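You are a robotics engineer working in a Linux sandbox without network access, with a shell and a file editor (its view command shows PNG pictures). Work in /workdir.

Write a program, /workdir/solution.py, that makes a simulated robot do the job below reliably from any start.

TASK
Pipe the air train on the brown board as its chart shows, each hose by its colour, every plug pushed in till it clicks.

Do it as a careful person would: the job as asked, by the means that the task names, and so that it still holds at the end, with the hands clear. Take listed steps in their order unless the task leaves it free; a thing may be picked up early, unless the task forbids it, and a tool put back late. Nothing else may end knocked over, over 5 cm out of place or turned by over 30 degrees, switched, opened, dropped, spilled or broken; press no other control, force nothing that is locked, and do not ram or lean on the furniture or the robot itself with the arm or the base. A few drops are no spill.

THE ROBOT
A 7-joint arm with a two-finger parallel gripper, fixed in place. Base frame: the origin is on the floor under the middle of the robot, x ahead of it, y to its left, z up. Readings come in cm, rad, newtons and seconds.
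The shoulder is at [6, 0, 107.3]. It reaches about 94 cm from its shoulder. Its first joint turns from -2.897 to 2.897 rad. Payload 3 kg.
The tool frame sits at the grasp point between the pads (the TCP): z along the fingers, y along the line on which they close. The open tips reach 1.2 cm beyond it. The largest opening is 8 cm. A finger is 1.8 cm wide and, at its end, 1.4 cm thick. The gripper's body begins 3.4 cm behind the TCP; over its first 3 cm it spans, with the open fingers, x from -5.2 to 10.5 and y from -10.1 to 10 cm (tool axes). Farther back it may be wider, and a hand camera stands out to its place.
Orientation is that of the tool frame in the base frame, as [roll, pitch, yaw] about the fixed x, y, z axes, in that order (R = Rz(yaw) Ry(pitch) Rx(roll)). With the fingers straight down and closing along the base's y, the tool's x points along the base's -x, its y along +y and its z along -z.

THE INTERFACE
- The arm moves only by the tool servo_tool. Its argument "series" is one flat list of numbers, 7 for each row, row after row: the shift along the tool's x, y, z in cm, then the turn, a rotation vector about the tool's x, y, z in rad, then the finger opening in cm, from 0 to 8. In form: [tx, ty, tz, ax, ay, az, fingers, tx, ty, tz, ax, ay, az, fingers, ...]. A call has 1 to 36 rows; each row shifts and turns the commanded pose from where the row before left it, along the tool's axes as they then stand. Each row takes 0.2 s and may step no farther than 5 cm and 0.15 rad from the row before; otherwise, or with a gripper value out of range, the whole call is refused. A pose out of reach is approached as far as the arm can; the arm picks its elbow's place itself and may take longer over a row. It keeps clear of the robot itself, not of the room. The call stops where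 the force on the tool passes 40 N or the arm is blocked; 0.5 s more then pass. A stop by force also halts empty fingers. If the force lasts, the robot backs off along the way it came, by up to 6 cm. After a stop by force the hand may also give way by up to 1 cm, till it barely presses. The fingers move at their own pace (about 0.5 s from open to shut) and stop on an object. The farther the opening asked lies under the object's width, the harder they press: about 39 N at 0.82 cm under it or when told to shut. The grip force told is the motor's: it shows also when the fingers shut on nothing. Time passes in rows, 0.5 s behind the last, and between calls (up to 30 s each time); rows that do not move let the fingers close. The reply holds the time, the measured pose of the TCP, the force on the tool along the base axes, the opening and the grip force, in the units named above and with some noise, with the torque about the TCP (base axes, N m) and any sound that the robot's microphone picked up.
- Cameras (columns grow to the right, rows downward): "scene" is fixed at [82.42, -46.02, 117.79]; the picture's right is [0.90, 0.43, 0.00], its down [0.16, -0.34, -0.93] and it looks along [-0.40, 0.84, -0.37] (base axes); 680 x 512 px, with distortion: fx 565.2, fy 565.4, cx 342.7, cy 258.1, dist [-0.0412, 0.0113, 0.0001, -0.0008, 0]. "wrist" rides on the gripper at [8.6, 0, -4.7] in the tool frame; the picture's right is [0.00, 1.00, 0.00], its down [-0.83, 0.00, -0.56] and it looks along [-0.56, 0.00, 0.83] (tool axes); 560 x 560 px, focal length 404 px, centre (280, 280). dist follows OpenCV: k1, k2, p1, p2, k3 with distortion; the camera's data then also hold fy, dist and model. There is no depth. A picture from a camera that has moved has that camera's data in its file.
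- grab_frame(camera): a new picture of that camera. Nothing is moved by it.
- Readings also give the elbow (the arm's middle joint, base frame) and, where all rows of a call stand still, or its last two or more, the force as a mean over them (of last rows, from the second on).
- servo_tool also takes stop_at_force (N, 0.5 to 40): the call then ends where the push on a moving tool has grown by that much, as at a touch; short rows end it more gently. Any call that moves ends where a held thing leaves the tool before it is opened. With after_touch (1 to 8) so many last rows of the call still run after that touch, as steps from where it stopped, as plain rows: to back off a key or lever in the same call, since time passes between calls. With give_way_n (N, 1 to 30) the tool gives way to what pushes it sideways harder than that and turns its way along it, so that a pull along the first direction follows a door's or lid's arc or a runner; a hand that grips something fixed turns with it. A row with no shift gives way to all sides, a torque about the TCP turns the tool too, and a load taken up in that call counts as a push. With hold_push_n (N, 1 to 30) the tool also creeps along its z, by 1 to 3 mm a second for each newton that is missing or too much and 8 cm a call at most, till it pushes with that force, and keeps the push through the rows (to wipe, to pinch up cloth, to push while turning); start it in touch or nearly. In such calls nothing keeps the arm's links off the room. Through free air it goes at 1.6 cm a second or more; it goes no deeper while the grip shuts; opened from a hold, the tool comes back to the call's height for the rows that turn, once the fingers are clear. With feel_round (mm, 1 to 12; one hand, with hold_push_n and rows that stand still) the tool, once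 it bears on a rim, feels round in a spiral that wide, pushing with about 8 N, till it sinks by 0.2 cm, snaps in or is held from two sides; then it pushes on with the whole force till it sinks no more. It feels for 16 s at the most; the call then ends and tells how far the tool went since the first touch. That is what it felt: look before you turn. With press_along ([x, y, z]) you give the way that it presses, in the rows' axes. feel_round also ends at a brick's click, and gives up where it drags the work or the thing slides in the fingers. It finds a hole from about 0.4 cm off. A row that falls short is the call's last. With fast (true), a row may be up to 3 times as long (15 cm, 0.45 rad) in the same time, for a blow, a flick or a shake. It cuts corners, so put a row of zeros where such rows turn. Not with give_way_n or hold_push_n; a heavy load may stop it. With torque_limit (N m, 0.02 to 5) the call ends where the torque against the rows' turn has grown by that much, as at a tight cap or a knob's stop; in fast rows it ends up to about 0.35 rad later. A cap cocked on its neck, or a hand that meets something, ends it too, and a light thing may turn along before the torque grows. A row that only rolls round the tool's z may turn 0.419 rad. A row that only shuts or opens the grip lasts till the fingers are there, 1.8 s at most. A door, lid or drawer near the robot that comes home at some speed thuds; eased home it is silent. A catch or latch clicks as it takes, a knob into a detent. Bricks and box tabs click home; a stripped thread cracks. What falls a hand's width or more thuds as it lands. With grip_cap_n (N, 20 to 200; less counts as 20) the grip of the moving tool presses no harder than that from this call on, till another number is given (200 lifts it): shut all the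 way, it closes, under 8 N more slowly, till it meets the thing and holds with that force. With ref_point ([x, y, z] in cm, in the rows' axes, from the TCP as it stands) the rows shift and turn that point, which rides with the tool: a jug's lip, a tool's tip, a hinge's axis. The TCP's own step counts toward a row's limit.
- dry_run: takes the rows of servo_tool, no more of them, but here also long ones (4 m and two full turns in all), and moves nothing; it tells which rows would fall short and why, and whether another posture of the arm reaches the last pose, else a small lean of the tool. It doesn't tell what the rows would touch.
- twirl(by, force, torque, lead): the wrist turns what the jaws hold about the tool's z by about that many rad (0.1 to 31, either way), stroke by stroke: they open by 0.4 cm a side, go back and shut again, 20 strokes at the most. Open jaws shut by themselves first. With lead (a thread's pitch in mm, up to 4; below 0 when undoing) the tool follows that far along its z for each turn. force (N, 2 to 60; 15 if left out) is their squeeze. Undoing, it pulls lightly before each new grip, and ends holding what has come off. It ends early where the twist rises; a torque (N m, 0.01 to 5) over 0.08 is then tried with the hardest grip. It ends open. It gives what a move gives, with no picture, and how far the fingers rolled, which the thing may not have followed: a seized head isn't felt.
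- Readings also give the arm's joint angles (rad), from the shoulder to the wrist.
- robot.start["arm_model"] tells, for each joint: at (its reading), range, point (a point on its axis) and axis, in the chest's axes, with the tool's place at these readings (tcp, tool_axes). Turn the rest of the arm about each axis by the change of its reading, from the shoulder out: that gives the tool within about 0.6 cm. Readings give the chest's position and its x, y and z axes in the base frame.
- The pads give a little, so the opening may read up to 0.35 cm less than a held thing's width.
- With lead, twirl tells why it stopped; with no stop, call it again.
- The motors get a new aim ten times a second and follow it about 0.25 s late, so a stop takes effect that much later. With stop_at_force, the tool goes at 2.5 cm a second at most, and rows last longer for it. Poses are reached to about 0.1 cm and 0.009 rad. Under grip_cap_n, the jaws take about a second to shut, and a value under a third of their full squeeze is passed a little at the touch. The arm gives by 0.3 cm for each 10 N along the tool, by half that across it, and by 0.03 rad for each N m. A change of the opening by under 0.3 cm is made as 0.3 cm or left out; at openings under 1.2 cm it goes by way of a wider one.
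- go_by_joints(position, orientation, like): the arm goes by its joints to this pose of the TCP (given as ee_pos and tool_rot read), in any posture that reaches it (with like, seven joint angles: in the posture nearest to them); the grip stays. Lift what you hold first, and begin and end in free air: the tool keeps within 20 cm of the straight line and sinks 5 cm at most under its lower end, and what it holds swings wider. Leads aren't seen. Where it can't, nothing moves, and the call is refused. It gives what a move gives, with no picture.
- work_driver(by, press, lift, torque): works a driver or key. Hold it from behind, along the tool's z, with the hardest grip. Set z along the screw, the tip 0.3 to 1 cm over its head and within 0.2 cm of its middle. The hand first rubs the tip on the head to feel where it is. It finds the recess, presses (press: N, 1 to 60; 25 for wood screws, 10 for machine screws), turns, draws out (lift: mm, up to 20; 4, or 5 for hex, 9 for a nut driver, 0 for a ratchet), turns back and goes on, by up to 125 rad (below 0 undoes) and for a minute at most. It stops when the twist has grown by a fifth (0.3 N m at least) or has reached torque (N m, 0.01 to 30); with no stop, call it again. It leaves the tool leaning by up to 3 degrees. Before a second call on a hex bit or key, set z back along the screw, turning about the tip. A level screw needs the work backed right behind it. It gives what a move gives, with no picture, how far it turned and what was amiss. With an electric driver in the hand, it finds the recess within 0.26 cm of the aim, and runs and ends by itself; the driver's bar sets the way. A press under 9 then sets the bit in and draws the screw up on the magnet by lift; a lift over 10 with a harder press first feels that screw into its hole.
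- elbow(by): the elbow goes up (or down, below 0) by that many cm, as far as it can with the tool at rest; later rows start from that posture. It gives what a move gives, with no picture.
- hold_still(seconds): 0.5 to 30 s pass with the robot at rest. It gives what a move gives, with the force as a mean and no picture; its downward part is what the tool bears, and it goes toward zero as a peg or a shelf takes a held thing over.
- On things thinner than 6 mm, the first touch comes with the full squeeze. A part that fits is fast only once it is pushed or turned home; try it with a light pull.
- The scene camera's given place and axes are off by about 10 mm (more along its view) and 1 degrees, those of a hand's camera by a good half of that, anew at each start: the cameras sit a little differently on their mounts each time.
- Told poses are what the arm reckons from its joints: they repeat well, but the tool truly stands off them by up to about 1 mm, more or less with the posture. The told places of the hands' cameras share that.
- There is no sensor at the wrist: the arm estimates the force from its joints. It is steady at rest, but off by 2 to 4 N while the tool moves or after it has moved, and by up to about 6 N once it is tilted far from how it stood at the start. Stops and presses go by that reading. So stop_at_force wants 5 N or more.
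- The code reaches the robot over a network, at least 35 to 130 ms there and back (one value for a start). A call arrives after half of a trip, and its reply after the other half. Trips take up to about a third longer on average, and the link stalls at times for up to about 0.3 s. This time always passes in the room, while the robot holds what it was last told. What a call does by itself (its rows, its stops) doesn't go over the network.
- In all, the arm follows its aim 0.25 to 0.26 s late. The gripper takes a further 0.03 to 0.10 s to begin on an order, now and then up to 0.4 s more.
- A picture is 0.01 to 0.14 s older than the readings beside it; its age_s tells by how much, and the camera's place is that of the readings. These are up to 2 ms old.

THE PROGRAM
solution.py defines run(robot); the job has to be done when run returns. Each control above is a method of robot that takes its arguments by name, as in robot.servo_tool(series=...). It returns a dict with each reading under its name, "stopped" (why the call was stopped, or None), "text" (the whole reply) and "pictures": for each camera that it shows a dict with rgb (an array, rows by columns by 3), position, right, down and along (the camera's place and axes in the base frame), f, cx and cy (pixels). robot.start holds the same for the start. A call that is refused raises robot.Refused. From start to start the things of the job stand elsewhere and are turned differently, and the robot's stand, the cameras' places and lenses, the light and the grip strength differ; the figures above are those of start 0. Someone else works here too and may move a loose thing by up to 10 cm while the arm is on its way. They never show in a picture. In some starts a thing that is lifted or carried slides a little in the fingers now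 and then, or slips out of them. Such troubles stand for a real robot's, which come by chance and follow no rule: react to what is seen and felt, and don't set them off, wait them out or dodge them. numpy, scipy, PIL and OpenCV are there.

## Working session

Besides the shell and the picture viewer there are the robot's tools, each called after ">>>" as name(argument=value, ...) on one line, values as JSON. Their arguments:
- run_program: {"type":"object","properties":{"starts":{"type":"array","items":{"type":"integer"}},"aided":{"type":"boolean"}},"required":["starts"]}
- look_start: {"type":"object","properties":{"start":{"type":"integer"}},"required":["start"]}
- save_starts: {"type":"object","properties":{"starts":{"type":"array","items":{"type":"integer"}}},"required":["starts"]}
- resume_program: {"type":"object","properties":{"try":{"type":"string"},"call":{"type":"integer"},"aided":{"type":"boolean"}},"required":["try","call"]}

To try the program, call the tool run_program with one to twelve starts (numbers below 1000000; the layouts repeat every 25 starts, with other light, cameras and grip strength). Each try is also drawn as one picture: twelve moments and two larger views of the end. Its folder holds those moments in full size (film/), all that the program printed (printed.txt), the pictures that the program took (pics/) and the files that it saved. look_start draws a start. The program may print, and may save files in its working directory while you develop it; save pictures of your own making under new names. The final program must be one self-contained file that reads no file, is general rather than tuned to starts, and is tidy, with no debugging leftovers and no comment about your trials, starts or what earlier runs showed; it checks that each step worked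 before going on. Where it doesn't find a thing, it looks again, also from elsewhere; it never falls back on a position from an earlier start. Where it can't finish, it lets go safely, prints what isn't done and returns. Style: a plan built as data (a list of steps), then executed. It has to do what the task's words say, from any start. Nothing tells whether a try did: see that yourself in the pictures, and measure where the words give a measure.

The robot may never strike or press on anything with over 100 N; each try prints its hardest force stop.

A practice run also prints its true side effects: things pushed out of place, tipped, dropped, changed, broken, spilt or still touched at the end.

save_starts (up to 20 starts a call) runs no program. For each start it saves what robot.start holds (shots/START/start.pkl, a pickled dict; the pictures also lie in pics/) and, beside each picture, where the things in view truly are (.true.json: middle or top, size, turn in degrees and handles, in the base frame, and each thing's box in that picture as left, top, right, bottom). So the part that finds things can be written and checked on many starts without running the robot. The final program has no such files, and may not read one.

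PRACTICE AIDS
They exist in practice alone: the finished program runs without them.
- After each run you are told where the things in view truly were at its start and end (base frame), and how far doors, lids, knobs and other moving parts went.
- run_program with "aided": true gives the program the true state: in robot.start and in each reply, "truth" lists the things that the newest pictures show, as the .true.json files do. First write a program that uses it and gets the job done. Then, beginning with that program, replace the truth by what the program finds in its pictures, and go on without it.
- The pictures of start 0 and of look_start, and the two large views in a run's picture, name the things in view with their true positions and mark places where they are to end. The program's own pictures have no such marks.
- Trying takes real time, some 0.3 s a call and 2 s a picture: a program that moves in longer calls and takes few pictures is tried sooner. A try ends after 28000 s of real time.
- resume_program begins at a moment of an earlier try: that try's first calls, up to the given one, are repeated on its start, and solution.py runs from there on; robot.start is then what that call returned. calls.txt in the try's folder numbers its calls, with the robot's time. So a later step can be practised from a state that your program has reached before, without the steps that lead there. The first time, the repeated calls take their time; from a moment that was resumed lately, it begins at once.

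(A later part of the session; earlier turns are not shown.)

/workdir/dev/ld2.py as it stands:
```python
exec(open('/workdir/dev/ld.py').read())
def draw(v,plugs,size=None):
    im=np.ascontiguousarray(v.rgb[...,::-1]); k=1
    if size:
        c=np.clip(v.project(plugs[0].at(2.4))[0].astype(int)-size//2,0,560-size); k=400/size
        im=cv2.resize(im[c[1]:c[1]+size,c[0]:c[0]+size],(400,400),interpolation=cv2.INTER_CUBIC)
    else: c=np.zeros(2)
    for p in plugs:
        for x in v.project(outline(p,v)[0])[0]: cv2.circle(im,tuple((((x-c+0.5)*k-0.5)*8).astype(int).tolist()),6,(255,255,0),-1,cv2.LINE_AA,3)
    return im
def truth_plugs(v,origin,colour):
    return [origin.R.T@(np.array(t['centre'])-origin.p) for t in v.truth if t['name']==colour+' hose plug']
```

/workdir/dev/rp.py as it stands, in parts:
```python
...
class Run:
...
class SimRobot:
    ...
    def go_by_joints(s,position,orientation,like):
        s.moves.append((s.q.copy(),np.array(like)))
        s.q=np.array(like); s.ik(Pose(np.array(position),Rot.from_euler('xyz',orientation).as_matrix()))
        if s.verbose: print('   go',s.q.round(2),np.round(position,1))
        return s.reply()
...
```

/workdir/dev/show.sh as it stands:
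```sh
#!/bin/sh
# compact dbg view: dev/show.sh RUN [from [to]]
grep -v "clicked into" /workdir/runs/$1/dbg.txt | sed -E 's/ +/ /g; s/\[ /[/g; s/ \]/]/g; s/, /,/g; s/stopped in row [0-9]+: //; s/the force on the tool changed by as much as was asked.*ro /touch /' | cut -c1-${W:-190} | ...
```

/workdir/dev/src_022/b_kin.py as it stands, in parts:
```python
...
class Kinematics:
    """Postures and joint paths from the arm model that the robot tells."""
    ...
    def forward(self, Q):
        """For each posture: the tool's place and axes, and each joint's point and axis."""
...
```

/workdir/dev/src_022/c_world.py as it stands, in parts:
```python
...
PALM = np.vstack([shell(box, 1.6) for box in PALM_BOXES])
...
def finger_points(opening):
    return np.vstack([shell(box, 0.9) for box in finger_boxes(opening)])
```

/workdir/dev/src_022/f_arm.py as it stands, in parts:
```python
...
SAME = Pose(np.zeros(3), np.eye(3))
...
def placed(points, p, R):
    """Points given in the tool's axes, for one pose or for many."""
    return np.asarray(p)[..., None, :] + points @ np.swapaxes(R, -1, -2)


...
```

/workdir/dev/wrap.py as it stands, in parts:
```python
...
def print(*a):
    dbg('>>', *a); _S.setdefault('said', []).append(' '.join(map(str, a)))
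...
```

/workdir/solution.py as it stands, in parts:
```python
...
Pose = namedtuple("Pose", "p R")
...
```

View /workdir/runs/022_start10/film.png

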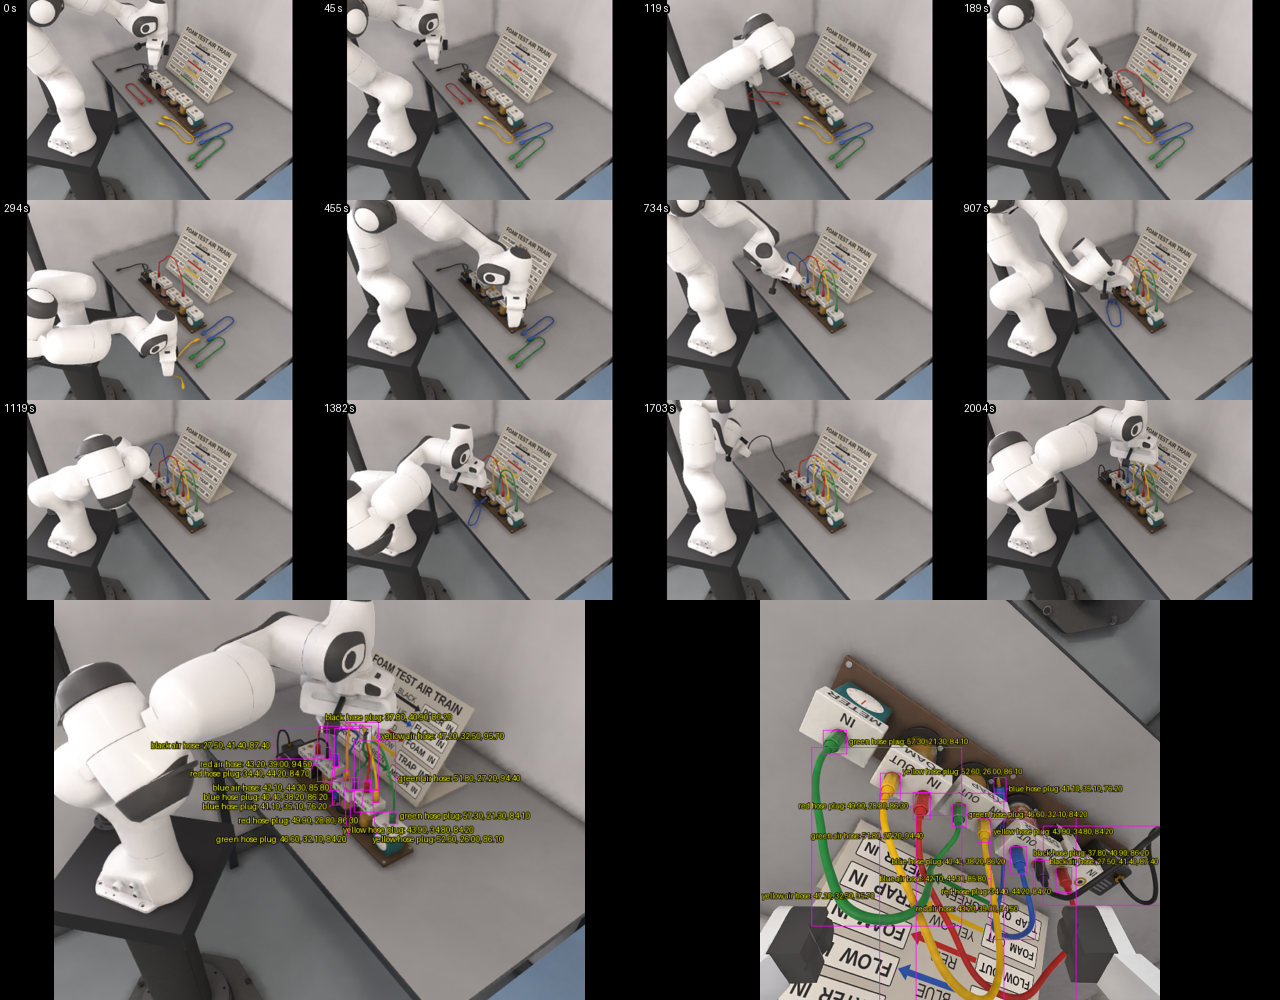

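```bash
cd /workdir; W=170 dev/show.sh 022_start10 76 | grep -v located | cut -c1-150 | head -40; echo; W=200 dev/show.sh 022_start4 3 
```

```text
[1209 #810 v138] held [1.93 0.08 3.12] change [0.13 0.15 0.12] th 45.0 w 1.38
[1218 #816 v138] refused go_by_joints it found no way there; nothing moved [-1.2 -0.32 1.36 2.82 -0.68 -0.14 0.99] [-1.07 -0.69 1.61 2.56 -2.8 0.02 -2
[1218 #816 v138] refused go_by_joints it found no way there; nothing moved [-1.2 -0.32 1.36 2.82 -0.68 -0.14 0.99] [-0.63 -0.36 1.13 2.98 -0.52 -0.24 
[1218 #816 v138] refused go_by_joints it found no way there; nothing moved [-1.2 -0.32 1.36 2.82 -0.68 -0.14 0.99] [-0.47 -0.4 0.87 2.98 -1.09 -0.19 1
[1265 #841 v140] into DRYER OUT depths [0.06 0.64 0.65 0.65 0.68 0.87 0.92 0.95 0.99 1.42] off [-0.04 0.37]
[1300 #864 v143] UNPLUG
[1307 #865 v143] >> pipe the blue hose: the arm can't get to the hose
[1328 #880 v146] UNPLUG
[1350 #891 v146] ! servo_tool ['heard: pop'] [2.5,-1.9,-1.2] w 1.39
[1356 #893 v146] laid down [10.61 -4.66 29.13]
[1356 #894 v146] ! servo_tool ['heard: thud'] [1.7,-3.0,3.4] w 7.98
[1383 #913 v152] MOVE arc 20 [24.12 -19.61 0.32] z [0. 0. -1.] by [1.5 -6. -0.] turn 12 top 26 34s
[1427 #923 v153] refused go_by_joints it found no way there; nothing moved [-1.42 1.16 2.12 2.78 -0.93 1.36 -0.9] [-1.49 0.78 1.59 2.94 -1.34 0.81 -0.
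[1430 #926 v153] refused go_by_joints it found no way there; nothing moved [-1.52 0.37 1.96 2.85 -0.45 0.77 -1.46] [-0.58 -0.3 1.28 2.91 0.31 0.58 -1.
[1452 #943 v156] pick [9.07 -17.82 1.08] way [-0.09 0.1 -0.99] skew 0 slant 45 3.4 room 1.4 hose 0.83 DRYER OUT 50 [-8.5 0. -12.] 1s
[1458 #945 v156] refused go_by_joints it found no way there; nothing moved [-1.45 1.06 1.66 2.73 -0.52 1.22 -0.6] [-1.3 1.03 1.76 2.88 -1.11 1.13 -1.9
[1459 #946 v156] refused go_by_joints it found no way there; nothing moved [-1.44 1.17 1.38 2.84 -0.62 0.87 -1.13] [-1.38 1. 1.47 2.98 -1.45 0.64 -2.0
[1461 #947 v156] refused go_by_joints it found no way there; nothing moved [-1.41 1.29 1.7 2.71 -0.42 1.26 -1.32] [-1.53 1.32 1.84 2.98 -1.03 0.85 -2.
[1463 #948 v156] refused go_by_joints it found no way there; nothing moved [-1.29 1.35 1.89 2.84 -0.93 1.19 -2.76] [-1.4 1.36 1.7 2.98 -1.26 0.91 -2.9
[1520 #984 v160] into DRYER OUT depths [-0.05 0.61 0.58 0.83 1.28] off [-0.12 -0.2]
[1542 #1001 v163] refused go_by_joints it found no way there; nothing moved [-1.01 0.53 1.44 2.77 -1.93 0.1 0.95] [-1.24 0.71 1.82 2.84 -1.4 0.58 0.72
[1575 #1023 v169] UNPLUG
[1592 #1032 v169] ! servo_tool [] touch [-0.2,-7.7,7.0] w 2.17
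[1594 #1033 v169] ! servo_tool [] touch [-0.5,-10.8,6.9] w 2.17
[1596 #1033 v169] >> pipe the blue hose: the open hand stopped short of its grasp
[1618 #1050 v172] pick [-26.69 -11.18 0.71] way [-0. -0.03 -1.] skew 0 slant 45 3.4 room 0.9 hose 0.31 DRYER IN -20 0s
[1640 #1065 v174] refused go_by_joints it found no way there; nothing moved [0.06 1.31 1.57 2.56 -2.14 1.68 1.99] [-0.66 1.35 1.61 2.89 -2.24 1.55 1.8
[1644 #1068 v174] refused go_by_joints it found no way there; nothing moved [-0.65 0.33 1.71 2.67 -1.5 0.45 1.45] [-0.28 -0.69 1.65 2.54 -2.8 0.04 -2.
[1649 #1070 v174] refused go_by_joints it found no way there; nothing moved [-0.73 0.15 1.48 2.74 -1.7 -0.04 0.1] [-0.64 -0.06 1.44 2.71 -1.89 -0.11 -
[1650 #1071 v174] refused go_by_joints it found no way there; nothing moved [-0.68 0.07 1.39 2.79 -1.45 -0.14 0.18] [-0.65 0. 1.36 2.85 -1.25 -0.24 0.
[1650 #1071 v174] >> pipe the black hose: the arm finds no clear way to its next pose
[1678 #1092 v177] pick [-26.77 -11.12 0.76] way [-0. -0.01 -1.] skew 0 slant 45 3.4 room 1.1 hose 0.43 DRYER IN -20 0s
[1701 #1108 v179] refused go_by_joints it found no way there; nothing moved [0.96 0.15 0.5 2.44 -0.9 0.34 1.13] [0.96 0.08 0.49 2.54 -2.41 0.48 -2.92]
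[1706 #1111 v179] refused go_by_joints it found no way there; nothing moved [0.19 -0.35 1.27 2.79 -0.82 0.06 1.33] [0.04 -0.69 1.59 2.57 -2.8 -0.05 -1
[1706 #1111 v179] refused go_by_joints it found no way there; nothing moved [0.19 -0.35 1.27 2.79 -0.82 0.06 1.33] [0.35 -0.5 0.91 2.97 -0.65 -0.02 1.
[1710 #1112 v179] refused go_by_joints it found no way there; nothing moved [0.44 -0.51 0.67 2.91 -1.48 -0.08 0.23] [0.44 -0.56 0.56 2.89 -1.83 -0.12 
[1710 #1112 v179] refused go_by_joints it found no way there; nothing moved [0.44 -0.51 0.67 2.91 -1.48 -0.08 0.23] [0.21 -0.5 0.87 2.98 -0.81 -0.15 0
[1710 #1112 v179] refused go_by_joints it found no way there; nothing moved [0.44 -0.51 0.67 2.91 -1.48 -0.08 0.23] [0.34 -0.51 0.71 2.98 -1.25 -0.08 
[1712 #1113 v179] refused go_by_joints it found no way there; nothing moved [0.68 -0.5 0.23 2.94 -1.68 -0.07 -0.23] [0.62 -0.54 0.25 2.89 -2.02 -0.11 
[1712 #1113 v179] refused go_by_joints it found no way there; nothing moved [0.68 -0.5 0.23 2.94 -1.68 -0.07 -0.23] [0.35 -0.48 0.56 2.98 -1.26 -0.11 

[104 #68 v20] located red [17,18,19] (([4.1,-16.0,0.7],[0.9,-0.42,-0.04]),38,[4.6,-5.7]) (([6.9,-12.0,0.7],[0.91,-0.42,-0.04]),38,[-7.3,-6.8]) err [0.2,0.2]
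[104 #68 v20] MOVE arc 20 [-12.84 -8.11 0.32] z [0. 0. -1.] by [-6. -16.5 0.] turn 60 top 26 2s
[151 #94 v24] located red [21,22,23] (([-8.5,-7.5,0.7],[0.65,0.76,0.0]),38,[4.4,-4.0]) err [0.2] truth [[-8.4,-7.7,0.7],[-17.1,-17.9,-20.3]]
[151 #94 v24] pick [-8.52 -7.54 0.73] way [0. 0. -1.] skew 0 slant 45 3.4 room 0.6 hose 0.25 FOAM IN -40 [4.38 0. -4.] 0s
[165 #102 v25] ! servo_tool [] touch [0.4,0.2,0.9] w 3.42
[167 #102 v25] >> pipe the red hose: the open hand stopped short of its grasp
[185 #116 v28] located red [25,26,27] (([-8.5,-7.6,0.6],[0.65,0.76,0.01]),38,[5.5,-4.0]) err [0.2] truth [[-8.4,-7.7,0.7],[-17.1,-17.9,-20.3]]
[185 #116 v28] pick [-8.55 -7.57 0.64] way [0.01 0.01 -1.] skew -16 slant 45 3.4 room 0.6 hose 0.59 FOAM IN -40 [5.52 0. -4.] 1s
[204 #126 v30] held [1.69 0.08 2.91] change [-0.31 0.14 -0.25] th 44.6 w 1.4
[217 #133 v30] refused go_by_joints it found no way there; nothing moved [-0. -0.24 0.97 2.83 -1.34 0.69 -3.58] [-0.39 -0.4 1.05 2.82 -2. 0.21 -3.5]
[262 #155 v32] into FOAM IN depths [0.13 0.69 0.69 0.72 0.77 0.87 0.95 0.98 1.06 1.52] off [0.14 0.18]
[288 #172 v35] located red [32,33,34] (([32.0,-5.1,5.6],[-0.19,-0.46,-0.87]),38,np.False_) err [0.4] truth [[25.8,-0.2,12.1],[32.1,-5.4,5.8]]
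[288 #172 v35] pick [32.01 -5.06 5.62] way [-0.1 0.89 -0.45] skew 0 slant 40 3.4 room 1.3 hose 0.58 FLOW OUT -10 0s
[328 #200 v39] into FLOW OUT depths [0.35 1.37] off [-0.06 -0.05]
[358 #222 v45] located yellow [42,43,44] (([16.6,-14.1,0.7],[-0.96,-0.26,-0.03]),38,[-5.2,-5.2]) (([16.0,-9.3,0.8],[-0.97,-0.25,-0.03]),38,[6.5,-7.3]) err [0.2,0.2]
[358 #222 v45] pick [16.59 -14.08 0.71] way [-0. 0.11 -0.99] skew 16 slant 45 3.4 room 1.1 hose 1.01 FOAM OUT 50 [-5.22 0. -5.2] 1s
[379 #235 v47] refused go_by_joints it found no way there; nothing moved [-0.38 -0.7 1.49 2.78 0.04 0.6 1.73] [-0.41 -0.69 1.55 2.95 0.49 0.12 1.05]
[381 #236 v47] refused go_by_joints it found no way there; nothing moved [-0.37 -0.68 1.45 2.84 -0.18 0.47 1.79] [-0.6 -0.59 1.25 2.98 -0.72 -0.23 1.36]
[387 #239 v47] refused go_by_joints it found no way there; nothing moved [-0.11 -0.59 1.21 2.98 1.18 -0.04 -0.18] [0. -0.52 0.72 2.89 1.81 0.32 -1.65]
[454 #262 v49] >> pipe the yellow hose: the yellow plug doesn't click in FOAM OUT
[460 #264 v49] refused go_by_joints it found no way there; nothing moved [1.94 -0.29 -1.59 2.7 1.9 0.41 -2.63] [2.39 0.51 -1.53 2.67 2.74 0.2 -1.99]
[472 #270 v49] into FOAM OUT depths [-0.06 0.25 0.26 0.35 0.63 1.05 1.26 1.43 1.68 1.93 2.07 1.87 9.74] off [-20.54 2.88]
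[493 #286 v52] located yellow [49,50,51] (([16.4,-8.6,0.7],[-0.99,-0.13,-0.03]),38,[6.5,-6.7]) (([17.0,-13.4,1.0],[-0.95,-0.02,-0.32]),38,[-6.8,-7.9]) err [0.2,0.3]
[493 #286 v52] pick [17.04 -13.44 1.01] way [0.31 0.21 -0.93] skew 0 slant 45 3.4 room 0.9 hose 1.83 FOAM OUT 50 [-6.78 0. -7.88] 0s
[518 #302 v54] refused go_by_joints it found no way there; nothing moved [-0.29 -0.54 1.35 2.81 -0.47 0.55 2.] [-0.41 -0.56 1.27 2.89 -0.97 0.21 2.02]
[524 #305 v54] refused go_by_joints it found no way there; nothing moved [-0.09 -0.58 1.21 2.98 1.19 -0.04 -0.18] [0.31 -0.44 0.43 2.89 1.69 0.17 -1.58]
[526 #306 v54] refused go_by_joints it found no way there; nothing moved [-0.3 -0.19 1.27 2.83 1.47 -0.23 -0.97] [-1.18 0.49 1.86 2.82 1.27 -0.24 -1.45]
[526 #306 v54] refused go_by_joints it found no way there; nothing moved [-0.3 -0.19 1.27 2.83 1.47 -0.23 -0.97] [-0.37 -0.3 0.99 2.78 1.73 0.37 -1.92]
[563 #323 v56] into FOAM OUT depths [0.13 0.77 0.77 1.4] off [-0.09 -0.35]
[584 #339 v59] located yellow [56,57,58] (([22.3,-4.4,3.5],[0.31,-0.08,-0.95]),38,np.False_) err [0.1]
[584 #339 v59] pick [22.34 -4.36 3.48] way [0.02 1. -0.08] skew 0 slant 45 3.4 room 1.3 hose 0.63 TRAP IN 10 0s
[623 #366 v63] into TRAP IN depths [0.1 0.84 0.83 1.36] off [-0.09 -0.17]
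[639 #379 v66] located blue [63,64,65] (([49.1,-13.8,0.7],[-0.36,-0.93,-0.03]),38,[-6.4,-4.9]) (([44.9,-10.9,0.7],[-0.38,-0.92,0.03]),38,[6.0,-6.7]) err [0.2,0.3]
[639 #379 v66] pick [49.08 -13.83 0.74] way [0.01 0.03 -1.] skew 0 slant 45 3.4 room 1.1 hose 0.62 DRYER OUT 30 [-6.37 0. -4.86] 1s
[683 #408 v70] into DRYER OUT depths [-0.01 0.78 0.77 1.33] off [-0.16 -0.18]
[695 #418 v72] refused go_by_joints it found no way there; nothing moved [-1.24 0.31 2.4 2.77 -1.3 0.63 1.95] [-1.28 0.83 1.68 2.87 -1.57 0.39 0.52]
[701 #420 v72] refused go_by_joints it found no way there; nothing moved [1.07 -0.28 -0.1 2.84 -1.11 0.48 0.96] [1.75 -0.48 -1.32 2.9 -1.31 0.06 0.41]
[736 #443 v79] located blue [76,77,78] (([21.5,-5.3,2.4],[-0.18,-0.32,-0.93]),10,np.False_) err [0.2]
[736 #443 v79] pick [21.46 -5.31 2.42] way [0.04 0.94 -0.33] skew 0 slant 40 3.4 room 0.7 hose 0.46 FLOW IN -10 0s
[783 #472 v83] into FLOW IN depths [0.16 0.76 0.76 1.42] off [-0.01 -0.11]
[838 #515 v95] located green [92,93,94] (([16.4,-3.4,10.1],[0.86,-0.21,-0.47]),36,[8.5,-12.0]) err [0.2] truth [[3.3,-10.7,1.8],[16.5,-3.6,10.1]]
[838 #515 v95] pick [16.45 -3.43 10.05] way [-0.4 0.31 -0.86] skew 0 slant 45 2.4 room 0.4 hose 0.14 METER IN 0 [8.5 0. -12.] 1s
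[885 #544 v99] into METER IN depths [0.46 1.36] off [0.09 0.06]
[923 #574 v108] located green [105,106,107] (([33.6,6.2,2.1],[-0.21,-0.28,-0.94]),38,np.False_) err [0.3]
[923 #574 v108] UNPLUG
[946 #584 v108] ! servo_tool ['heard: pop'] [0.3,-0.2,-0.8] w 1.48
[963 #593 v108] laid down [47.61 -9.55 6.27]
[975 #603 v111] located green [108,109,110] (([42.0,-9.3,0.8],[-0.86,0.52,-0.02]),38,[-8.5,-10.8]) (([43.7,0.8,0.8],[-0.79,0.62,-0.0]),38,[7.2,-4.6]) err [0.3,0.2]
[975 #603 v111] pick [42.05 -9.29 0.79] way [0.02 -0.01 -1.] skew 0 slant 45 3.4 room 1.2 hose 0.48 METER IN 50 [-8.5 0. -10.77] 0s
[1005 #622 v113] other posture [-0.75 -0.03 1.01 2.49 -0.66 0.77 2.02] [-0.35 -0.01 0.61 2.48 -0.68 0.78 2.03]
[1045 #645 v115] into METER IN depths [-0.07 0.5 0.49 0.71 0.86 1.26 1.71] off [-0.15 -0.39]
[1065 #661 v118] located green [115,116,117] (([31.3,-10.2,2.2],[0.26,-0.41,-0.87]),17,np.False_) err [0.2]
[1065 #661 v118] pick [31.31 -10.21 2.17] way [0.12 0.91 -0.4] skew 0 slant 40 3.4 room 1.4 hose 0.45 TRAP OUT 0 0s
[1083 #672 v120] held [2.01 -0.15 2.74] change [-0.05 -0.22 -0.04] th 39.9 w 1.48
[1106 #689 v122] into TRAP OUT depths [-0.06 0.81 0.8 1.33] off [-0.03 -0.17]
[1137 #712 v128] located black [125,126,127] (([-23.3,-14.2,0.7],[-0.12,-0.99,0.02]),38,[8.5,-5.7]) err [0.2]
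[1137 #712 v128] pick [-23.31 -14.24 0.71] way [0.1 -0.04 -0.99] skew 0 slant 45 3.4 room 1.0 hose 0.56 DRYER IN -20 0s
[1162 #728 v130] refused go_by_joints it found no way there; nothing moved [-0.35 1.33 1.61 2.78 -2.18 1.63 1.93] [-0.8 1.34 1.61 2.91 -2.25 1.51 1.79]
[1169 #731 v130] refused go_by_joints it found no way there; nothing moved [-0.76 0.26 1.5 2.71 -2.04 0. -0.37] [-0.53 -0.22 1.5 2.63 -2.4 -0.07 -1.06]
[1170 #732 v130] refused go_by_joints it found no way there; nothing moved [-0.9 0.23 1.52 2.8 -1.48 -0.12 -0.12] [-0.81 0.24 1.38 2.86 -1.17 -0.24 -0.56]
[1170 #732 v130] refused go_by_joints it found no way there; nothing moved [-0.9 0.23 1.52 2.8 -1.48 -0.12 -0.12] [-1.09 0.18 1.71 2.92 -0.98 -0.24 0.04]
[1170 #732 v130] refused go_by_joints it found no way there; nothing moved [-0.9 0.23 1.52 2.8 -1.48 -0.12 -0.12] [-1.33 0.62 1.84 2.98 -1.2 0.13 0.08]
[1170 #732 v130] refused go_by_joints it found no way there; nothing moved [-0.9 0.23 1.52 2.8 -1.48 -0.12 -0.12] [-0.81 0.23 1.43 2.73 -1.7 -0.1 -0.84]
[1204 #753 v132] into DRYER IN depths [0.02 0.73 0.71 0.86 0.96 1.49] off [0.04 -0.1]
[1229 #767 v133] refused go_by_joints it found no way there; nothing moved [-1.49 1.12 1.97 2.77 -1.02 1.05 0.11] [-1.66 1.3 1.83 2.89 -1.22 0.84 -0.06]
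[1251 #780 v134] other posture [-0.06 0.01 0.91 2.18 -0.18 1.77 0.13] [0.28 0.01 0.57 2.18 -0.18 1.77 0.14]
[1260 #785 v135] stands? red FLOW OUT False [132,133,134]
[1260 #785 v135] >> check the red hose: the red plug doesn't stand in FLOW OUT
[1273 #795 v138] located red [135,136,137] (([3.8,0.0,10.2],[-0.06,-0.04,-1.0]),38,np.False_) err [0.5] truth [[25.7,-0.2,12.1],[3.9,-0.2,10.6]]
[1273 #795 v138] pick [3.76 0.02 10.16] way [0.1 0.99 -0.04] skew 0 slant 45 2.4 room 0.4 hose 0.45 FLOW OUT 0 1s
[1290 #807 v140] ! servo_tool ['heard: pop'] [-0.5,0.7,-1.2] w 1.48
[1299 #814 v142] >> check the red hose: the red plug doesn't sit right in the fingers
[1308 #819 v142] into FLOW OUT depths [1.29] off [-0.07 -0.06]
[1353 #850 v151] located red [148,149,150] (([3.6,0.1,9.9],[-0.14,0.03,-0.99]),19,np.False_) err [1.4] truth [[25.7,-0.2,12.1],[3.9,-0.2,11.2]]
[1353 #850 v151] UNPLUG
[1353 #850 v151] Traceback (most recent call last):
 File "solution.py",line 1730,in run
 try: _run(_Spy(robot))
 ~~~~^^^^^^^^^^^^^
 File "solution.py",line 1644,in run
 execute(job,[*(Step(f"pipe the {colour} hose",Job.pipe,(colour,),5) for colour in order),
 ~~~~~~~^^^^^^^^^^^^^^^^^^^^^^^^^^^^^^^^^^^^^^^^^^^^^^^^^^^^^^^^^^^^^^^^^^^^^^^^^^^^^^^^^^^^^^
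 *(Step(f"check the {colour} hose",Job.inspect,(colour,),3) for colour in order),
 ^^^^^^^^^^^^^^^^^^^^^^^^^^^^^^^^^^^^^^^^^^^^^^^^^^^^^^^^^^^^^^^^^^^^^^^^^^^^^^^^^^^
 Step("draw the hand clear",Job.park,(),2)])
 ^^^^^^^^^^^^^^^^^^^^^^^^^^^^^^^^^^^^^^^^^^^^^^
 File "solution.py",line 1627,in execute
 step.action(job,*step.arguments)
 ~~~~~~~~~~~^^^^^^^^^^^^^^^^^^^^^^
 File "solution.py",line 1595,in inspect
 self.pipe(colour)
 ~~~~~~~~~^^^^^^^^
 File "solution.py",line 1589,in pipe
 self.plug_in(colour)
 ~~~~~~~~~~~~^^^^^^^^
 File "solution.py",line 1579,in plug_in
 pick,views = self.prepare(colour)
 ~~~~~~~~~~~~^^^^^^^^
 File "solution.py",line 1515,in prepare
 self.unplug(colour)
 ~~~~~~~~~~~^^^^^^^^
 File "solution.py",line 1684,in g
 t = _tm.process_time(); r = f(self,*a,**k); after(self,r,a,_tm.process_time() - t); return r
 ~^^^^^^^^^^^^^^^
 File "solution.py",line 1493,in unplug
 self.awkward.append(hanging_place(pick.socket,pick.yaw,pick.hang))
 ~~~~~~~~~~~~~^^^^^^^^^^^^^^^^^^^^^^^^^^^^^^^^^^
 File "solution.py",line 987,in hanging_place
 return SOCKETS[socket] + UP + turn(0.85 * yaw * UP) @ hang
 ~~~~~~~~~~~~~~~~~~~~~~^~~~~~
ValueError: matmul: Input operand 1 does not have enough dimensions (has 0,gufunc core with signature (n?,k),(k,m?)->(n?,m?) requires 1)
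```

```bash
cd /workdir; for k in 1 6; do echo == $k; W=175 dev/show.sh 022_start$k 3; done
```

```text
== 1
[94 #64 v20] located red [17,18,19] (([0.2,-8.7,0.7],[0.99,-0.12,-0.02]),38,[-6.4,-5.6]) (([-1.2,-13.3,0.8],[0.99,-0.12,-0.02]),38,[6.0,-6.8]) err [0.1,0.1]
[94 #64 v20] MOVE arc 18 [-19.48 -7.66 0.32] z [0. 0. -1.] by [-3. -13.5 -0.] turn 36 top 25 1s
[132 #87 v24] located red [21,22,23] (([-3.8,-19.4,0.8],[0.97,0.25,0.02]),38,[8.5,-7.4]) (([-8.5,-7.2,0.8],[0.75,0.67,-0.01]),38,[-8.5,-8.0]) err [0.1,0.1]
[132 #87 v24] pick [-8.54 -7.16 0.79] way [-0.01 -0.01 -1.] skew 0 slant 45 2.4 room 0.6 hose 0.66 FOAM IN 50 [-8.5 0. -8.] 1s
[145 #93 v25] ! servo_tool [] touch [-0.7,-1.9,2.2] w 2.4
[173 #114 v28] into FOAM IN depths [0.28 1.32] off [0.04 -0.06]
[192 #128 v31] located red [28,29,30] (([20.1,-4.6,3.6],[0.17,0.19,-0.97]),15,np.False_) err [0.2]
[192 #128 v31] pick [20.1 -4.6 3.65] way [-0.24 0.96 0.15] skew 16 slant 54 3.4 room 0.9 hose 0.31 FLOW OUT 0 1s
[234 #154 v35] into FLOW OUT depths [0.25 0.83 0.81 1.38] off [0.13 -0.07]
[249 #166 v38] located yellow [35,36,37] (([12.5,-9.4,1.0],[-0.92,-0.38,-0.06]),38,[7.1,-8.9]) (([13.7,-14.0,0.9],[-0.92,-0.4,-0.02]),38,[-2.6,-4.0]) err [0.3,0.2]
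[249 #166 v38] pick [13.69 -14.03 0.86] way [-0.02 0.1 -0.99] skew 24 slant 45 3.4 room 0.9 hose 1.10 FOAM OUT 50 [-2.59 0. -4.] 2s
[265 #176 v40] held [1.8 -0.05 3.33] change [0.23 -0.04 0.17] th 44.8 w 1.4
[274 #181 v40] refused go_by_joints it found no way there; nothing moved [-0.73 -0.57 1.52 2.89 -0.31 -0.23 1.11] [-1.12 0.59 1.26 2.77 -0.74 -0.18 -0.38]
[274 #181 v40] refused go_by_joints it found no way there; nothing moved [-0.73 -0.57 1.52 2.89 -0.31 -0.23 1.11] [-1.01 0.12 1.52 2.85 -0.08 -0.24 -0.15]
[277 #182 v40] refused go_by_joints it found no way there; nothing moved [-0.66 -0.09 1.42 2.86 0.42 -0.25 -0.14] [-0.49 -0.03 1.19 2.65 1.38 0.12 -1.51]
[277 #182 v40] refused go_by_joints it found no way there; nothing moved [-0.66 -0.09 1.42 2.86 0.42 -0.25 -0.14] [-1.13 0.4 1.54 2.83 0.04 -0.18 -0.72]
[277 #182 v40] refused go_by_joints it found no way there; nothing moved [-0.66 -0.09 1.42 2.86 0.42 -0.25 -0.14] [-1.12 0.41 1.64 2.8 0.54 -0.16 -1.11]
[277 #182 v40] refused go_by_joints it found no way there; nothing moved [-0.66 -0.09 1.42 2.86 0.42 -0.25 -0.14] [0. -0.04 0.73 2.7 1.15 0.05 -1.21]
[287 #186 v40] refused go_by_joints it found no way there; nothing moved [0.13 -0.6 0.85 2.98 1.02 0.03 -0.33] [0.25 -0.51 0.2 2.87 1.37 0.54 -1.79]
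[287 #186 v40] refused go_by_joints it found no way there; nothing moved [0.13 -0.6 0.85 2.98 1.02 0.03 -0.33] [0.03 -0.34 0.61 2.77 1.61 0.36 -1.7]
[300 #195 v42] held [2.03 -0.01 3.51] change [0.22 0.02 0.16] th 44.8 w 1.4
[307 #200 v42] into FOAM OUT depths [0.64 1.7] off [0.12 -0.08]
[332 #217 v45] located yellow [42,43,44] (([27.6,-4.0,9.8],[0.18,0.1,-0.98]),13,np.False_) err [0.2]
[332 #217 v45] pick [27.57 -3.96 9.83] way [-0.02 1. 0.1] skew 0 slant 45 3.4 room 0.6 hose 0.74 TRAP IN 10 0s
[373 #246 v49] into TRAP IN depths [0.06 0.75 0.75 1.3] off [0.05 0.01]
[390 #259 v52] located green [49,50,51] (([52.0,-11.1,1.0],[0.29,-0.95,-0.08]),38,[6.5,-6.8]) (([58.7,-9.6,1.0],[0.44,-0.89,-0.09]),38,[-6.7,-5.4]) err [0.2,0.2]
[390 #259 v52] pick [58.72 -9.63 0.96] way [-0.04 0.08 -1.] skew 0 slant 45 3.4 room 1.4 hose 0.76 METER IN 50 [-6.7 0. -5.37] 0s
[434 #287 v56] into METER IN depths [-0.05 0.77 0.76 1.29] off [0.09 -0.19]
[451 #301 v59] located green [56,57,58] (([31.9,-4.1,4.1],[0.15,0.22,-0.96]),16,np.False_) err [0.1]
[451 #301 v59] pick [31.92 -4.14 4.1] way [-0.03 0.98 0.21] skew 16 slant 54 3.4 room 0.6 hose 0.29 TRAP OUT 0 2s
[492 #329 v63] into TRAP OUT depths [0.06 0.76 0.73 1.28] off [0.07 -0.06]
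[507 #341 v66] located blue [63,64,65] (([48.3,-14.0,0.9],[-0.13,-0.99,-0.01]),38,[6.2,-7.2]) (([52.9,-15.8,0.9],[-0.14,-0.99,-0.0]),38,[-6.4,-5.6]) err [0.2,0.2]
[507 #341 v66] pick [52.89 -15.79 0.9] way [0. 0. -1.] skew 0 slant 45 3.4 room 1.3 hose 0.64 DRYER OUT 30 [-6.39 0. -5.61] 1s
[559 #374 v70] into DRYER OUT depths [0.19 0.78 0.74 0.84 1.43] off [-0.03 -0.42]
[584 #390 v73] located blue [70,71,72] (([6.9,-3.0,5.4],[0.22,0.16,-0.96]),38,np.False_) err [0.2]
[584 #390 v73] pick [6.93 -2.96 5.38] way [0.07 0.98 0.18] skew 0 slant 45 3.4 room 0.5 hose 0.64 FLOW IN 0 0s
[605 #404 v75] held [1.88 0.13 3.] change [0.09 0.19 0.07] th 45.1 w 1.43
[628 #421 v77] into FLOW IN depths [0.4 0.83 0.89 1.45] off [-0.02 0.12]
[650 #436 v80] located black [77,78,79] (([-26.3,-12.9,0.8],[0.09,-1.0,0.03]),38,[8.5,-6.7]) err [0.1]
[650 #436 v80] pick [-26.3 -12.89 0.77] way [0. -0.03 -1.] skew 0 slant 45 3.4 room 1.0 hose 0.35 DRYER IN 0 0s
[687 #463 v84] into DRYER IN depths [0.26 1.28] off [0.01 0.06]
[690 #465 v84] refused go_by_joints it found no way there; nothing moved [-0.69 1.01 1.41 2.59 -2.35 0.82 1.64] [-1.34 1.18 1.94 2.89 -1.58 0.93 0.98]
[782 #526 v99] >> all nine plugs are in
== 6
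[93 #64 v20] located red [17,18,19] (([9.7,-17.9,0.8],[1.0,-0.07,-0.03]),38,[5.9,-6.8]) (([10.9,-13.1,0.8],[1.0,-0.07,-0.02]),38,[-6.0,-5.8]) err [0.2,0.2]
[93 #64 v20] pick [10.92 -13.14 0.77] way [-0.01 0.11 -0.99] skew -8 slant 45 3.4 room 0.7 hose 1.03 FOAM IN 50 [-5.98 0. -5.84] 1s
[132 #92 v24] into FOAM IN depths [0.45 1.42] off [0.01 0.02]
[148 #105 v27] located red [24,25,26] (([21.8,-4.2,5.7],[0.15,0.21,-0.97]),16,np.False_) err [0.1]
[148 #105 v27] pick [21.79 -4.21 5.75] way [-0.24 0.96 0.17] skew 0 slant 45 3.4 room 0.9 hose 0.29 FLOW OUT 0 0s
[183 #130 v31] into FLOW OUT depths [0.41 1.39] off [0.03 0.01]
[198 #142 v34] located yellow [31,32,33] (([28.4,-9.0,0.8],[-0.96,-0.28,-0.04]),38,[7.9,-11.0]) (([29.2,-13.8,0.8],[-0.95,-0.3,-0.04]),38,[0.8,-4.0]) err [0.2,0.1]
[198 #142 v34] MOVE arc 18 [47.54 -12.03 0.32] z [0. 0. -1.] by [7.5 -9. 0.] turn -24 top 25 2s
[242 #169 v38] located yellow [35,36,37] (([37.1,-16.7,0.7],[-1.0,0.02,-0.04]),38,[-3.3,-4.0]) (([42.9,-5.5,0.8],[-0.86,0.52,-0.05]),38,[8.5,-12.0]) err [0.1,0.2]
[242 #169 v38] pick [37.09 -16.72 0.71] way [0.04 -0. -1.] skew 0 slant 45 3.4 room 1.1 hose 0.72 FOAM OUT 50 [-3.27 0. -4.] 0s
[286 #197 v42] into FOAM OUT depths [0.45 1.4] off [0.09 0.15]
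[302 #210 v45] located yellow [42,43,44] (([28.4,-3.6,12.2],[0.14,0.05,-0.99]),38,np.False_) err [0.0]
[302 #210 v45] pick [28.4 -3.56 12.19] way [-0.01 1. 0.05] skew 0 slant 45 3.4 room 1.2 hose 1.36 TRAP IN 10 0s
[340 #238 v49] into TRAP IN depths [0.43 1.41] off [-0.02 0.03]
[356 #251 v52] located green [49,50,51] (([56.1,-9.2,0.7],[0.62,-0.78,0.02]),38,[5.8,-6.7]) (([60.3,-6.9,0.7],[0.62,-0.79,0.02]),38,[-6.2,-6.0]) err [0.1,0.1]
[356 #251 v52] pick [60.33 -6.87 0.72] way [0.01 -0.01 -1.] skew 0 slant 35 3.4 room 1.1 hose 1.59 METER IN 50 [-6.23 0. -5.98] 1s
[389 #273 v56] held [2.34 0.05 2.7] change [0.16 -0. 0.13] th 34.7 w 1.4
[419 #286 v56] into METER IN depths [0.25 0.26 0.59 0.6 0.76 0.81 0.85 0.93 1.4] off [0.05 0.47]
[439 #301 v59] located green [56,57,58] (([32.1,-4.1,3.7],[0.14,0.22,-0.97]),16,np.False_) err [0.1]
[439 #301 v59] pick [32.07 -4.13 3.65] way [-0.03 0.98 0.22] skew 24 slant 59 3.4 room 0.6 hose 0.68 TRAP OUT 0 2s
[454 #310 v61] held [1.02 -0.12 3.38] change [0.08 -0.19 0.07] th 59.0 w 1.43
[475 #327 v63] into TRAP OUT depths [0.1 0.8 0.79 1.31] off [0.09 -0.07]
[491 #340 v66] located blue [63,64,65] (([48.9,-5.9,0.8],[0.55,-0.84,0.0]),38,[0.9,-4.0]) (([47.5,-6.9,0.8],[0.71,-0.7,0.03]),38,[7.5,-9.3]) err [0.1,0.1]
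[491 #340 v66] MOVE arc 3 [44.06 -3.06 0.32] z [-0.39 0.64 -0.67] by [0. -12. -0.] turn 48 top 6 3s
[516 #354 v67] ! servo_tool [] touch [-1.4,1.0,2.7] w 0.49
[532 #366 v70] located blue [67,68,69] (([51.1,-18.5,0.8],[0.62,-0.78,-0.01]),38,[1.8,-4.0]) (([52.7,-17.1,1.0],[0.92,-0.34,-0.17]),38,[6.8,-9.8]) err [0.1,0.1]
[532 #366 v70] pick [52.73 -17.1 0.98] way [-0.27 -0.27 -0.93] skew -24 slant 45 3.4 room 1.0 hose 2.07 DRYER OUT -40 [6.81 0. -9.79] 2s
[548 #376 v72] held [2.05 0.22 2.84] change [0.59 0.31 -0.47] th 45.8 w 1.36
[602 #402 v74] into DRYER OUT depths [0.11 0.51 0.55 0.89 1.1 1.46 1.83] off [-0.17 -0.73]
[616 #414 v77] located blue [74,75,76] (([19.4,-4.2,3.6],[0.02,0.09,-1.0]),38,np.False_) err [0.0]
[616 #414 v77] pick [19.44 -4.21 3.59] way [-0. 1. 0.09] skew -16 slant 54 3.4 room 1.3 hose 0.52 FLOW IN 0 1s
[630 #422 v78] >> pipe the blue hose: the blue plug is no longer where it was
[646 #435 v81] located blue [78,79,80] (([17.0,-4.1,3.6],[-0.12,0.12,-0.99]),38,np.False_) err [0.1]
[646 #435 v81] pick [16.96 -4.1 3.56] way [0.01 0.99 0.12] skew -16 slant 54 3.4 room 1.1 hose 0.48 FLOW IN 0 1s
[678 #460 v85] into FLOW IN depths [0.49 1.41] off [0.01 0.05]
[693 #472 v88] located black [85,86,87] (([-23.3,-11.0,0.7],[0.05,-1.0,0.01]),38,[8.5,-6.6]) err [0.1]
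[693 #472 v88] pick [-23.34 -10.97 0.73] way [0. -0.01 -1.] skew 0 slant 45 3.4 room 1.0 hose 0.44 DRYER IN 0 0s
[730 #500 v92] into DRYER IN depths [0.42 1.4] off [-0.01 0.03]
[733 #502 v92] refused go_by_joints it found no way there; nothing moved [-0.89 0.92 1.34 2.54 -2.44 0.54 1.59] [-1.55 1.28 1.84 2.84 -1.55 0.91 0.65]
[817 #561 v107] >> all nine plugs are in
```

```bash
cd /workdir; cat > tmp/a9.py <<'EOF'
exec(open('/workdir/dev/rp.py').read())
np.set_printoptions(precision=2,suppress=True,linewidth=200)
def seg(x,a,b):
    d=b-a; t=np.clip(((x-a)@d)/(d@d),0,1); return np.linalg.norm(x-a-t[...,None]*d,axis=-1)
HAND=np.vstack([PALM,finger_points(2.0)])
rows=[]
for run in sorted(glob.glob('/workdir/runs/02[02]_start*')):
    R=Run(run); K=Kinematics(R.start,SAME)
    for q0,kw,q1 in R.log['joints']:
        if q0 is None: continue
        rows.append((run[-10:],K,np.array(q0),np.array(kw['like']),q1 is not None))
def feats(K,q):
    p,R,P,A=[a[0] for a in K.forward(q)]; h=placed(HAND,p,R); base=P[0]-[0,0,33]
    bul=P[5]+7.5*A[5]; w7=np.array([p-13.5*R[:,2],p-22*R[:,2]])
    return [seg(h,base,P[0]).min(), seg(h,P[1],P[2]).min(), seg(h,P[5]-9*A[4],P[5]-38*A[4]).min(), seg(h,P[5]-9*A[4]+9*A[5],P[5]-20*A[4]+6*A[5]).min(),
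            seg(np.array([P[5],bul]),base,P[0]).min(), seg(w7,base,P[0]).min(), min(P[5][2],bul[2],P[3][2])-74, q[3], q[5]]
F=np.array([feats(K,q) for _,K,_,q,_ in rows]); ok=np.array([r[4] for r in rows])
print(len(F),(~ok).sum()); print('hand-col hand-upper hand-fore hand-bar wrist-col l7-col height q4 q6')
print('accepted min',F[ok].min(0),'\n1%',np.percentile(F[ok],1,axis=0),'q4max',F[ok,7].max())
for r,f in zip(rows,F):
    if not r[4]: print(f.round(1)[:7],f[7:],'step %.1f'%np.abs(r[2]-r[3]).max())
pickle.dump((rows and [(r[0],r[2],r[3],r[4]) for r in rows],F),open('/workdir/tmp/ref.pkl','wb'))
EOF
python tmp/a9.py
```

```text
2458 71
hand-col hand-upper hand-fore hand-bar wrist-col l7-col height q4 q6
accepted min [13.12 13.12  8.12 10.03 16.73 19.31  9.86  0.8  -0.52] 
1% [21.89 22.66 12.29 13.36 21.47 26.55 16.78  1.08 -0.28] q4max 2.97687
[34.5 38.1 19.3 19.3 32.2 36.4 30.7] [ 2.69 -0.29] step 0.6
[30.6 34.9 19.2 19.1 25.  31.7 28.6] [ 2.91 -0.37] step 0.8
[26.1 26.9 17.  20.  19.4 29.8 37.5] [2.89 1.01] step 0.8
[35.  36.7 19.4 19.4 29.2 36.2 28.4] [ 2.78 -0.27] step 1.0
[27.4 28.2 18.8 20.  21.  31.5 37.4] [2.84 0.92] step 0.9
[37.8 38.  18.  18.8 38.9 48.1 37.3] [2.44 0.7 ] step 0.7
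[32.9 34.5 19.9 19.6 25.7 35.4 27.2] [ 2.77 -0.18] step 1.5
[32.3 35.7 19.8 19.6 27.2 34.2 30.3] [ 2.85 -0.24] step 1.3
[33.1 36.1 19.6 20.3 33.7 36.2 35.4] [2.65 0.12] step 1.4
[33.7 35.5 19.7 19.6 27.9 35.2 30.8] [ 2.83 -0.18] step 0.6
[33.7 35.5 19.6 19.7 29.1 35.4 32.5] [ 2.8  -0.16] step 1.0
[32.6 35.3 19.7 19.9 32.2 36.1 34.7] [2.7  0.05] step 1.1
[27.1 27.1 18.7 20.3 26.8 30.8 43.4] [2.87 0.54] step 1.5
[30.3 32.1 19.2 20.5 29.9 31.6 40.3] [2.77 0.36] step 1.4
[26.1 26.9 17.4 20.3 19.4 29.8 37.5] [2.89 0.93] step 0.8
[26.6 28.7 15.5 16.5 19.6 28.9 31.2] [2.89 1.22] step 1.1
[25.4 27.9 18.7 19.7 21.8 32.7 34.2] [2.82 1.  ] step 1.1
[26.5 31.5 18.3 19.  21.7 27.5 30.1] [2.84 0.66] step 0.9
[25.7 25.9 20.3 21.2 17.7 26.4 32.3] [2.94 0.3 ] step 0.3
[25.3 27.2 19.9 21.1 17.8 25.  32. ] [2.94 0.39] step 0.3
[25.9 26.6 19.6 21.  17.9 27.2 37.1] [2.93 0.44] step 0.7
[21.8 22.6 18.8 19.4 19.7 30.8 31.8] [2.98 0.5 ] step 0.3
[27.8 31.1 19.5 20.5 29.8 30.7 29.8] [ 2.6  -0.24] step 0.6
[27.1 30.9 19.8 21.8 34.9 28.6 35.4] [2.56 0.02] step 3.1
[27.4 31.3 19.5 20.3 20.3 29.5 28.9] [ 2.98 -0.24] step 0.6
[24.2 28.3 19.5 20.6 17.4 27.1 30.7] [ 2.98 -0.19] step 0.7
[18.5 22.9 18.  18.5 17.9 29.1 30.5] [2.94 0.81] step 0.5
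[20.1 24.1 18.5 21.  25.5 32.2 30.5] [2.91 0.58] step 0.9
[24.6 26.3 15.9 18.7 20.7 31.2 35.9] [2.88 1.13] step 1.3
[23.9 27.7 18.4 21.2 16.1 27.1 28.8] [2.98 0.64] step 0.9
[25.6 25.9 18.8 22.1 17.8 29.4 37.8] [2.98 0.85] step 1.1
[23.5 23.7 20.5 21.6 17.  28.5 35. ] [2.98 0.91] step 0.3
[26.1 28.6 19.6 20.8 21.2 31.6 33.8] [2.84 0.58] step 0.5
[28.5 30.6 13.1 14.4 20.7 29.8 28.4] [2.89 1.55] step 0.7
[28.  32.1 19.7 21.7 35.6 29.4 34.9] [2.54 0.04] step 3.5
[25.2 28.8 20.1 19.7 25.6 29.7 30.9] [ 2.71 -0.11] step 0.5
[26.4 29.4 19.8 20.1 20.6 29.9 28.5] [ 2.85 -0.24] step 0.2
[35.2 39.2 21.  22.  33.2 33.7 32.7] [2.54 0.48] step 4.0
[25.5 29.4 19.7 21.4 34.7 28.2 35.7] [ 2.57 -0.05] step 3.3
[27.8 28.6 19.7 21.  20.1 30.1 31.5] [ 2.97 -0.02] step 0.4
[22.2 23.6 20.1 19.7 19.7 24.7 37.9] [ 2.89 -0.12] step 0.6
[27.2 29.2 20.  20.7 18.9 28.8 31.7] [ 2.98 -0.15] step 0.7
[24.3 26.8 19.9 20.7 17.  26.5 33. ] [ 2.98 -0.08] step 0.4
[24.9 25.2 19.7 19.7 20.4 23.2 38.9] [ 2.89 -0.11] step 0.7
[24.8 26.7 20.1 20.9 16.9 26.3 33.5] [ 2.98 -0.11] step 0.6
[24.3 25.4 19.9 20.8 16.5 23.8 36.6] [ 2.98 -0.07] step 1.0
[43.  45.8 20.1 20.2 37.9 44.2 29.7] [ 2.51 -0.15] step 3.3
[47.3 49.7 20.5 21.1 44.6 52.7 30. ] [2.28 0.24] step 3.1
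[49.  51.  20.  21.  49.1 57.6 30.2] [2.11 0.53] step 3.0
[50.1 52.  20.  20.8 50.9 59.3 27.3] [2.03 0.62] step 3.0
[25.4 26.1 19.6 18.3 22.8 34.2 33.5] [2.8  0.95] step 0.6
[24.6 24.6 19.1 20.5 19.8 31.3 38.7] [2.89 0.84] step 0.4
[24.3 27.3 20.7 20.  22.5 26.6 34.6] [2.82 0.21] step 0.7
[24.8 27.1 19.7 21.1 24.  31.9 26.6] [2.95 0.12] step 0.7
[27.4 29.  19.5 20.5 19.  28.8 28.7] [ 2.98 -0.23] step 0.7
[25.8 28.  19.3 20.4 25.9 26.1 39.7] [2.89 0.32] step 1.5
[27.8 32.9 19.6 21.7 33.  26.2 33.6] [2.67 0.2 ] step 0.8
[24.9 27.3 19.6 19.8 20.8 31.9 30. ] [2.89 0.21] step 0.5
[25.5 27.6 19.6 20.5 25.9 26.5 39.9] [2.89 0.17] step 1.4
[27.4 31.5 19.5 20.1 28.2 30.5 35. ] [ 2.82 -0.24] step 0.9
[29.  30.9 19.1 21.3 29.6 30.4 36.8] [2.78 0.37] step 1.0
[26.3 28.9 20.5 21.1 19.8 28.9 31.3] [2.87 0.39] step 1.4
[26.3 28.9 20.4 21.1 19.2 28.9 31.5] [2.9  0.06] step 1.2
[28.1 30.2 13.4 14.7 19.9 28.8 28.1] [2.91 1.51] step 0.4
[29.5 32.9 19.7 19.8 30.4 28.5 34.6] [ 2.63 -0.07] step 0.7
[25.8 29.1 19.6 19.5 20.4 30.  28.3] [ 2.86 -0.24] step 0.4
[27.6 29.6 19.8 19.8 19.4 29.2 29.1] [ 2.92 -0.24] step 0.5
[24.8 25.8 20.3 21.  17.1 27.5 32.3] [2.98 0.13] step 0.4
[26.7 29.9 19.8 19.7 24.1 30.4 29.1] [ 2.73 -0.1 ] step 0.7
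[24.8 24.8 19.1 20.5 20.  31.4 38.7] [2.89 0.84] step 0.2
[27.3 28.2 18.8 20.  20.9 31.3 37.3] [2.84 0.91] step 0.9
```

```bash
cd /workdir; python - <<'EOF'
import pickle,numpy as np,glob
rows,F=pickle.load(open('tmp/ref.pkl','rb'))
Q=[]
for run,q0,q,ok in rows:
    if not ok and np.abs(q-q0).max()<2 and all(np.abs(q-x[1])[1:].max()>0.3 for x in Q): Q.append((q0,q))
print(len(Q))
src=''.join(open(f).read() for f in sorted(glob.glob('dev/src/[abc]_*.py')))
open('solution.py','w').write(src+'''
SAME=Pose(np.zeros(3),np.eye(3))
QS=%r
def run(robot):
    K=Kinematics(robot.start,SAME); out=open('dbg.txt','w'); np.set_printoptions(precision=2,suppress=True,linewidth=200)
    def go(q):
        p,R,_,_=K.forward(q)
        try: r=robot.go_by_joints(position=p[0].tolist(),orientation=Rot.from_matrix(R[0]).as_euler('xyz').tolist(),like=list(map(float,q)))
        except robot.Refused as e: return 'x' if 'no way' in str(e) else '['+str(e)+']'
        return 'S' if r['stopped'] else '.' if np.abs(np.array(r['joint angles'])-q).max()<0.1 else 'o'
    for q in np.array(QS):
        p=K.forward(q)[0][0]; q[0]=max(-2.7,q[0]-np.arctan2(p[1],p[0]-6)-0.35); s=''; q4=q[3]
        for v in (q4-0.35,q4-0.2,q4-0.1,q4-0.05,q4,min(q4+0.07,2.99)):
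            q[3]=v; s+=go(q)
        q[3]=q4; print(s,q,file=out); out.flush()
'''%[q.round(3).tolist() for _,q in Q])
EOF
```

```text
53
```

>>> run_program(starts=[12], aided=true)

```text
start 12: the program ran to its end; ended at 364 s after 318 calls; force stops 0; side effects: none; picture: runs/023_start12/film.png
truly, at the start (base frame, cm): blue air hose middle [79.8, 28.2, 74.6]; blue hose plug middle [80.1, 17.0, 75.5], turned 110.0 degrees; blue hose plug middle [74.0, 19.2, 74.9], turned 51.0 degrees; red air hose middle [35.3, 47.5, 74.4]; red hose plug middle [44.7, 40.3, 74.7], turned 34.0 degrees; red hose plug middle [40.6, 37.7, 74.7], turned 33.0 degrees; yellow air hose middle [64.3, 21.2, 74.4]; yellow hose plug middle [54.1, 27.3, 74.7], turned -140.0 degrees; yellow hose plug middle [57.9, 30.3, 74.7], turned -140.0 degrees; green air hose middle [82.3, 15.8, 74.4]; green hose plug middle [83.2, 4.2, 74.7], turned -12.0 degrees; green hose plug middle [78.2, 5.2, 74.7], turned -24.0 degrees; black air hose middle [33.6, 67.8, 76.9]; black hose plug middle [21.1, 63.9, 74.7], turned -59.0 degrees
truly, at the end (base frame, cm): blue air hose middle [79.8, 28.2, 74.6]; blue hose plug middle [80.1, 17.0, 75.5], turned 110.0 degrees; blue hose plug middle [74.0, 19.2, 74.9], turned 51.0 degrees; red air hose middle [35.3, 47.5, 74.4]; red hose plug middle [44.7, 40.3, 74.7], turned 34.0 degrees; red hose plug middle [40.6, 37.7, 74.7], turned 33.0 degrees; yellow air hose middle [64.3, 21.2, 74.4]; yellow hose plug middle [54.1, 27.3, 74.7], turned -140.0 degrees; yellow hose plug middle [57.9, 30.3, 74.7], turned -140.0 degrees; green air hose middle [82.3, 15.8, 74.4]; green hose plug middle [83.2, 4.2, 74.7], turned -12.0 degrees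; green hose plug middle [78.2, 5.2, 74.7], turned -24.0 degrees; black air hose middle [33.6, 67.8, 76.9]; black hose plug middle [21.1, 63.9, 74.7], turned -59.0 degrees
```

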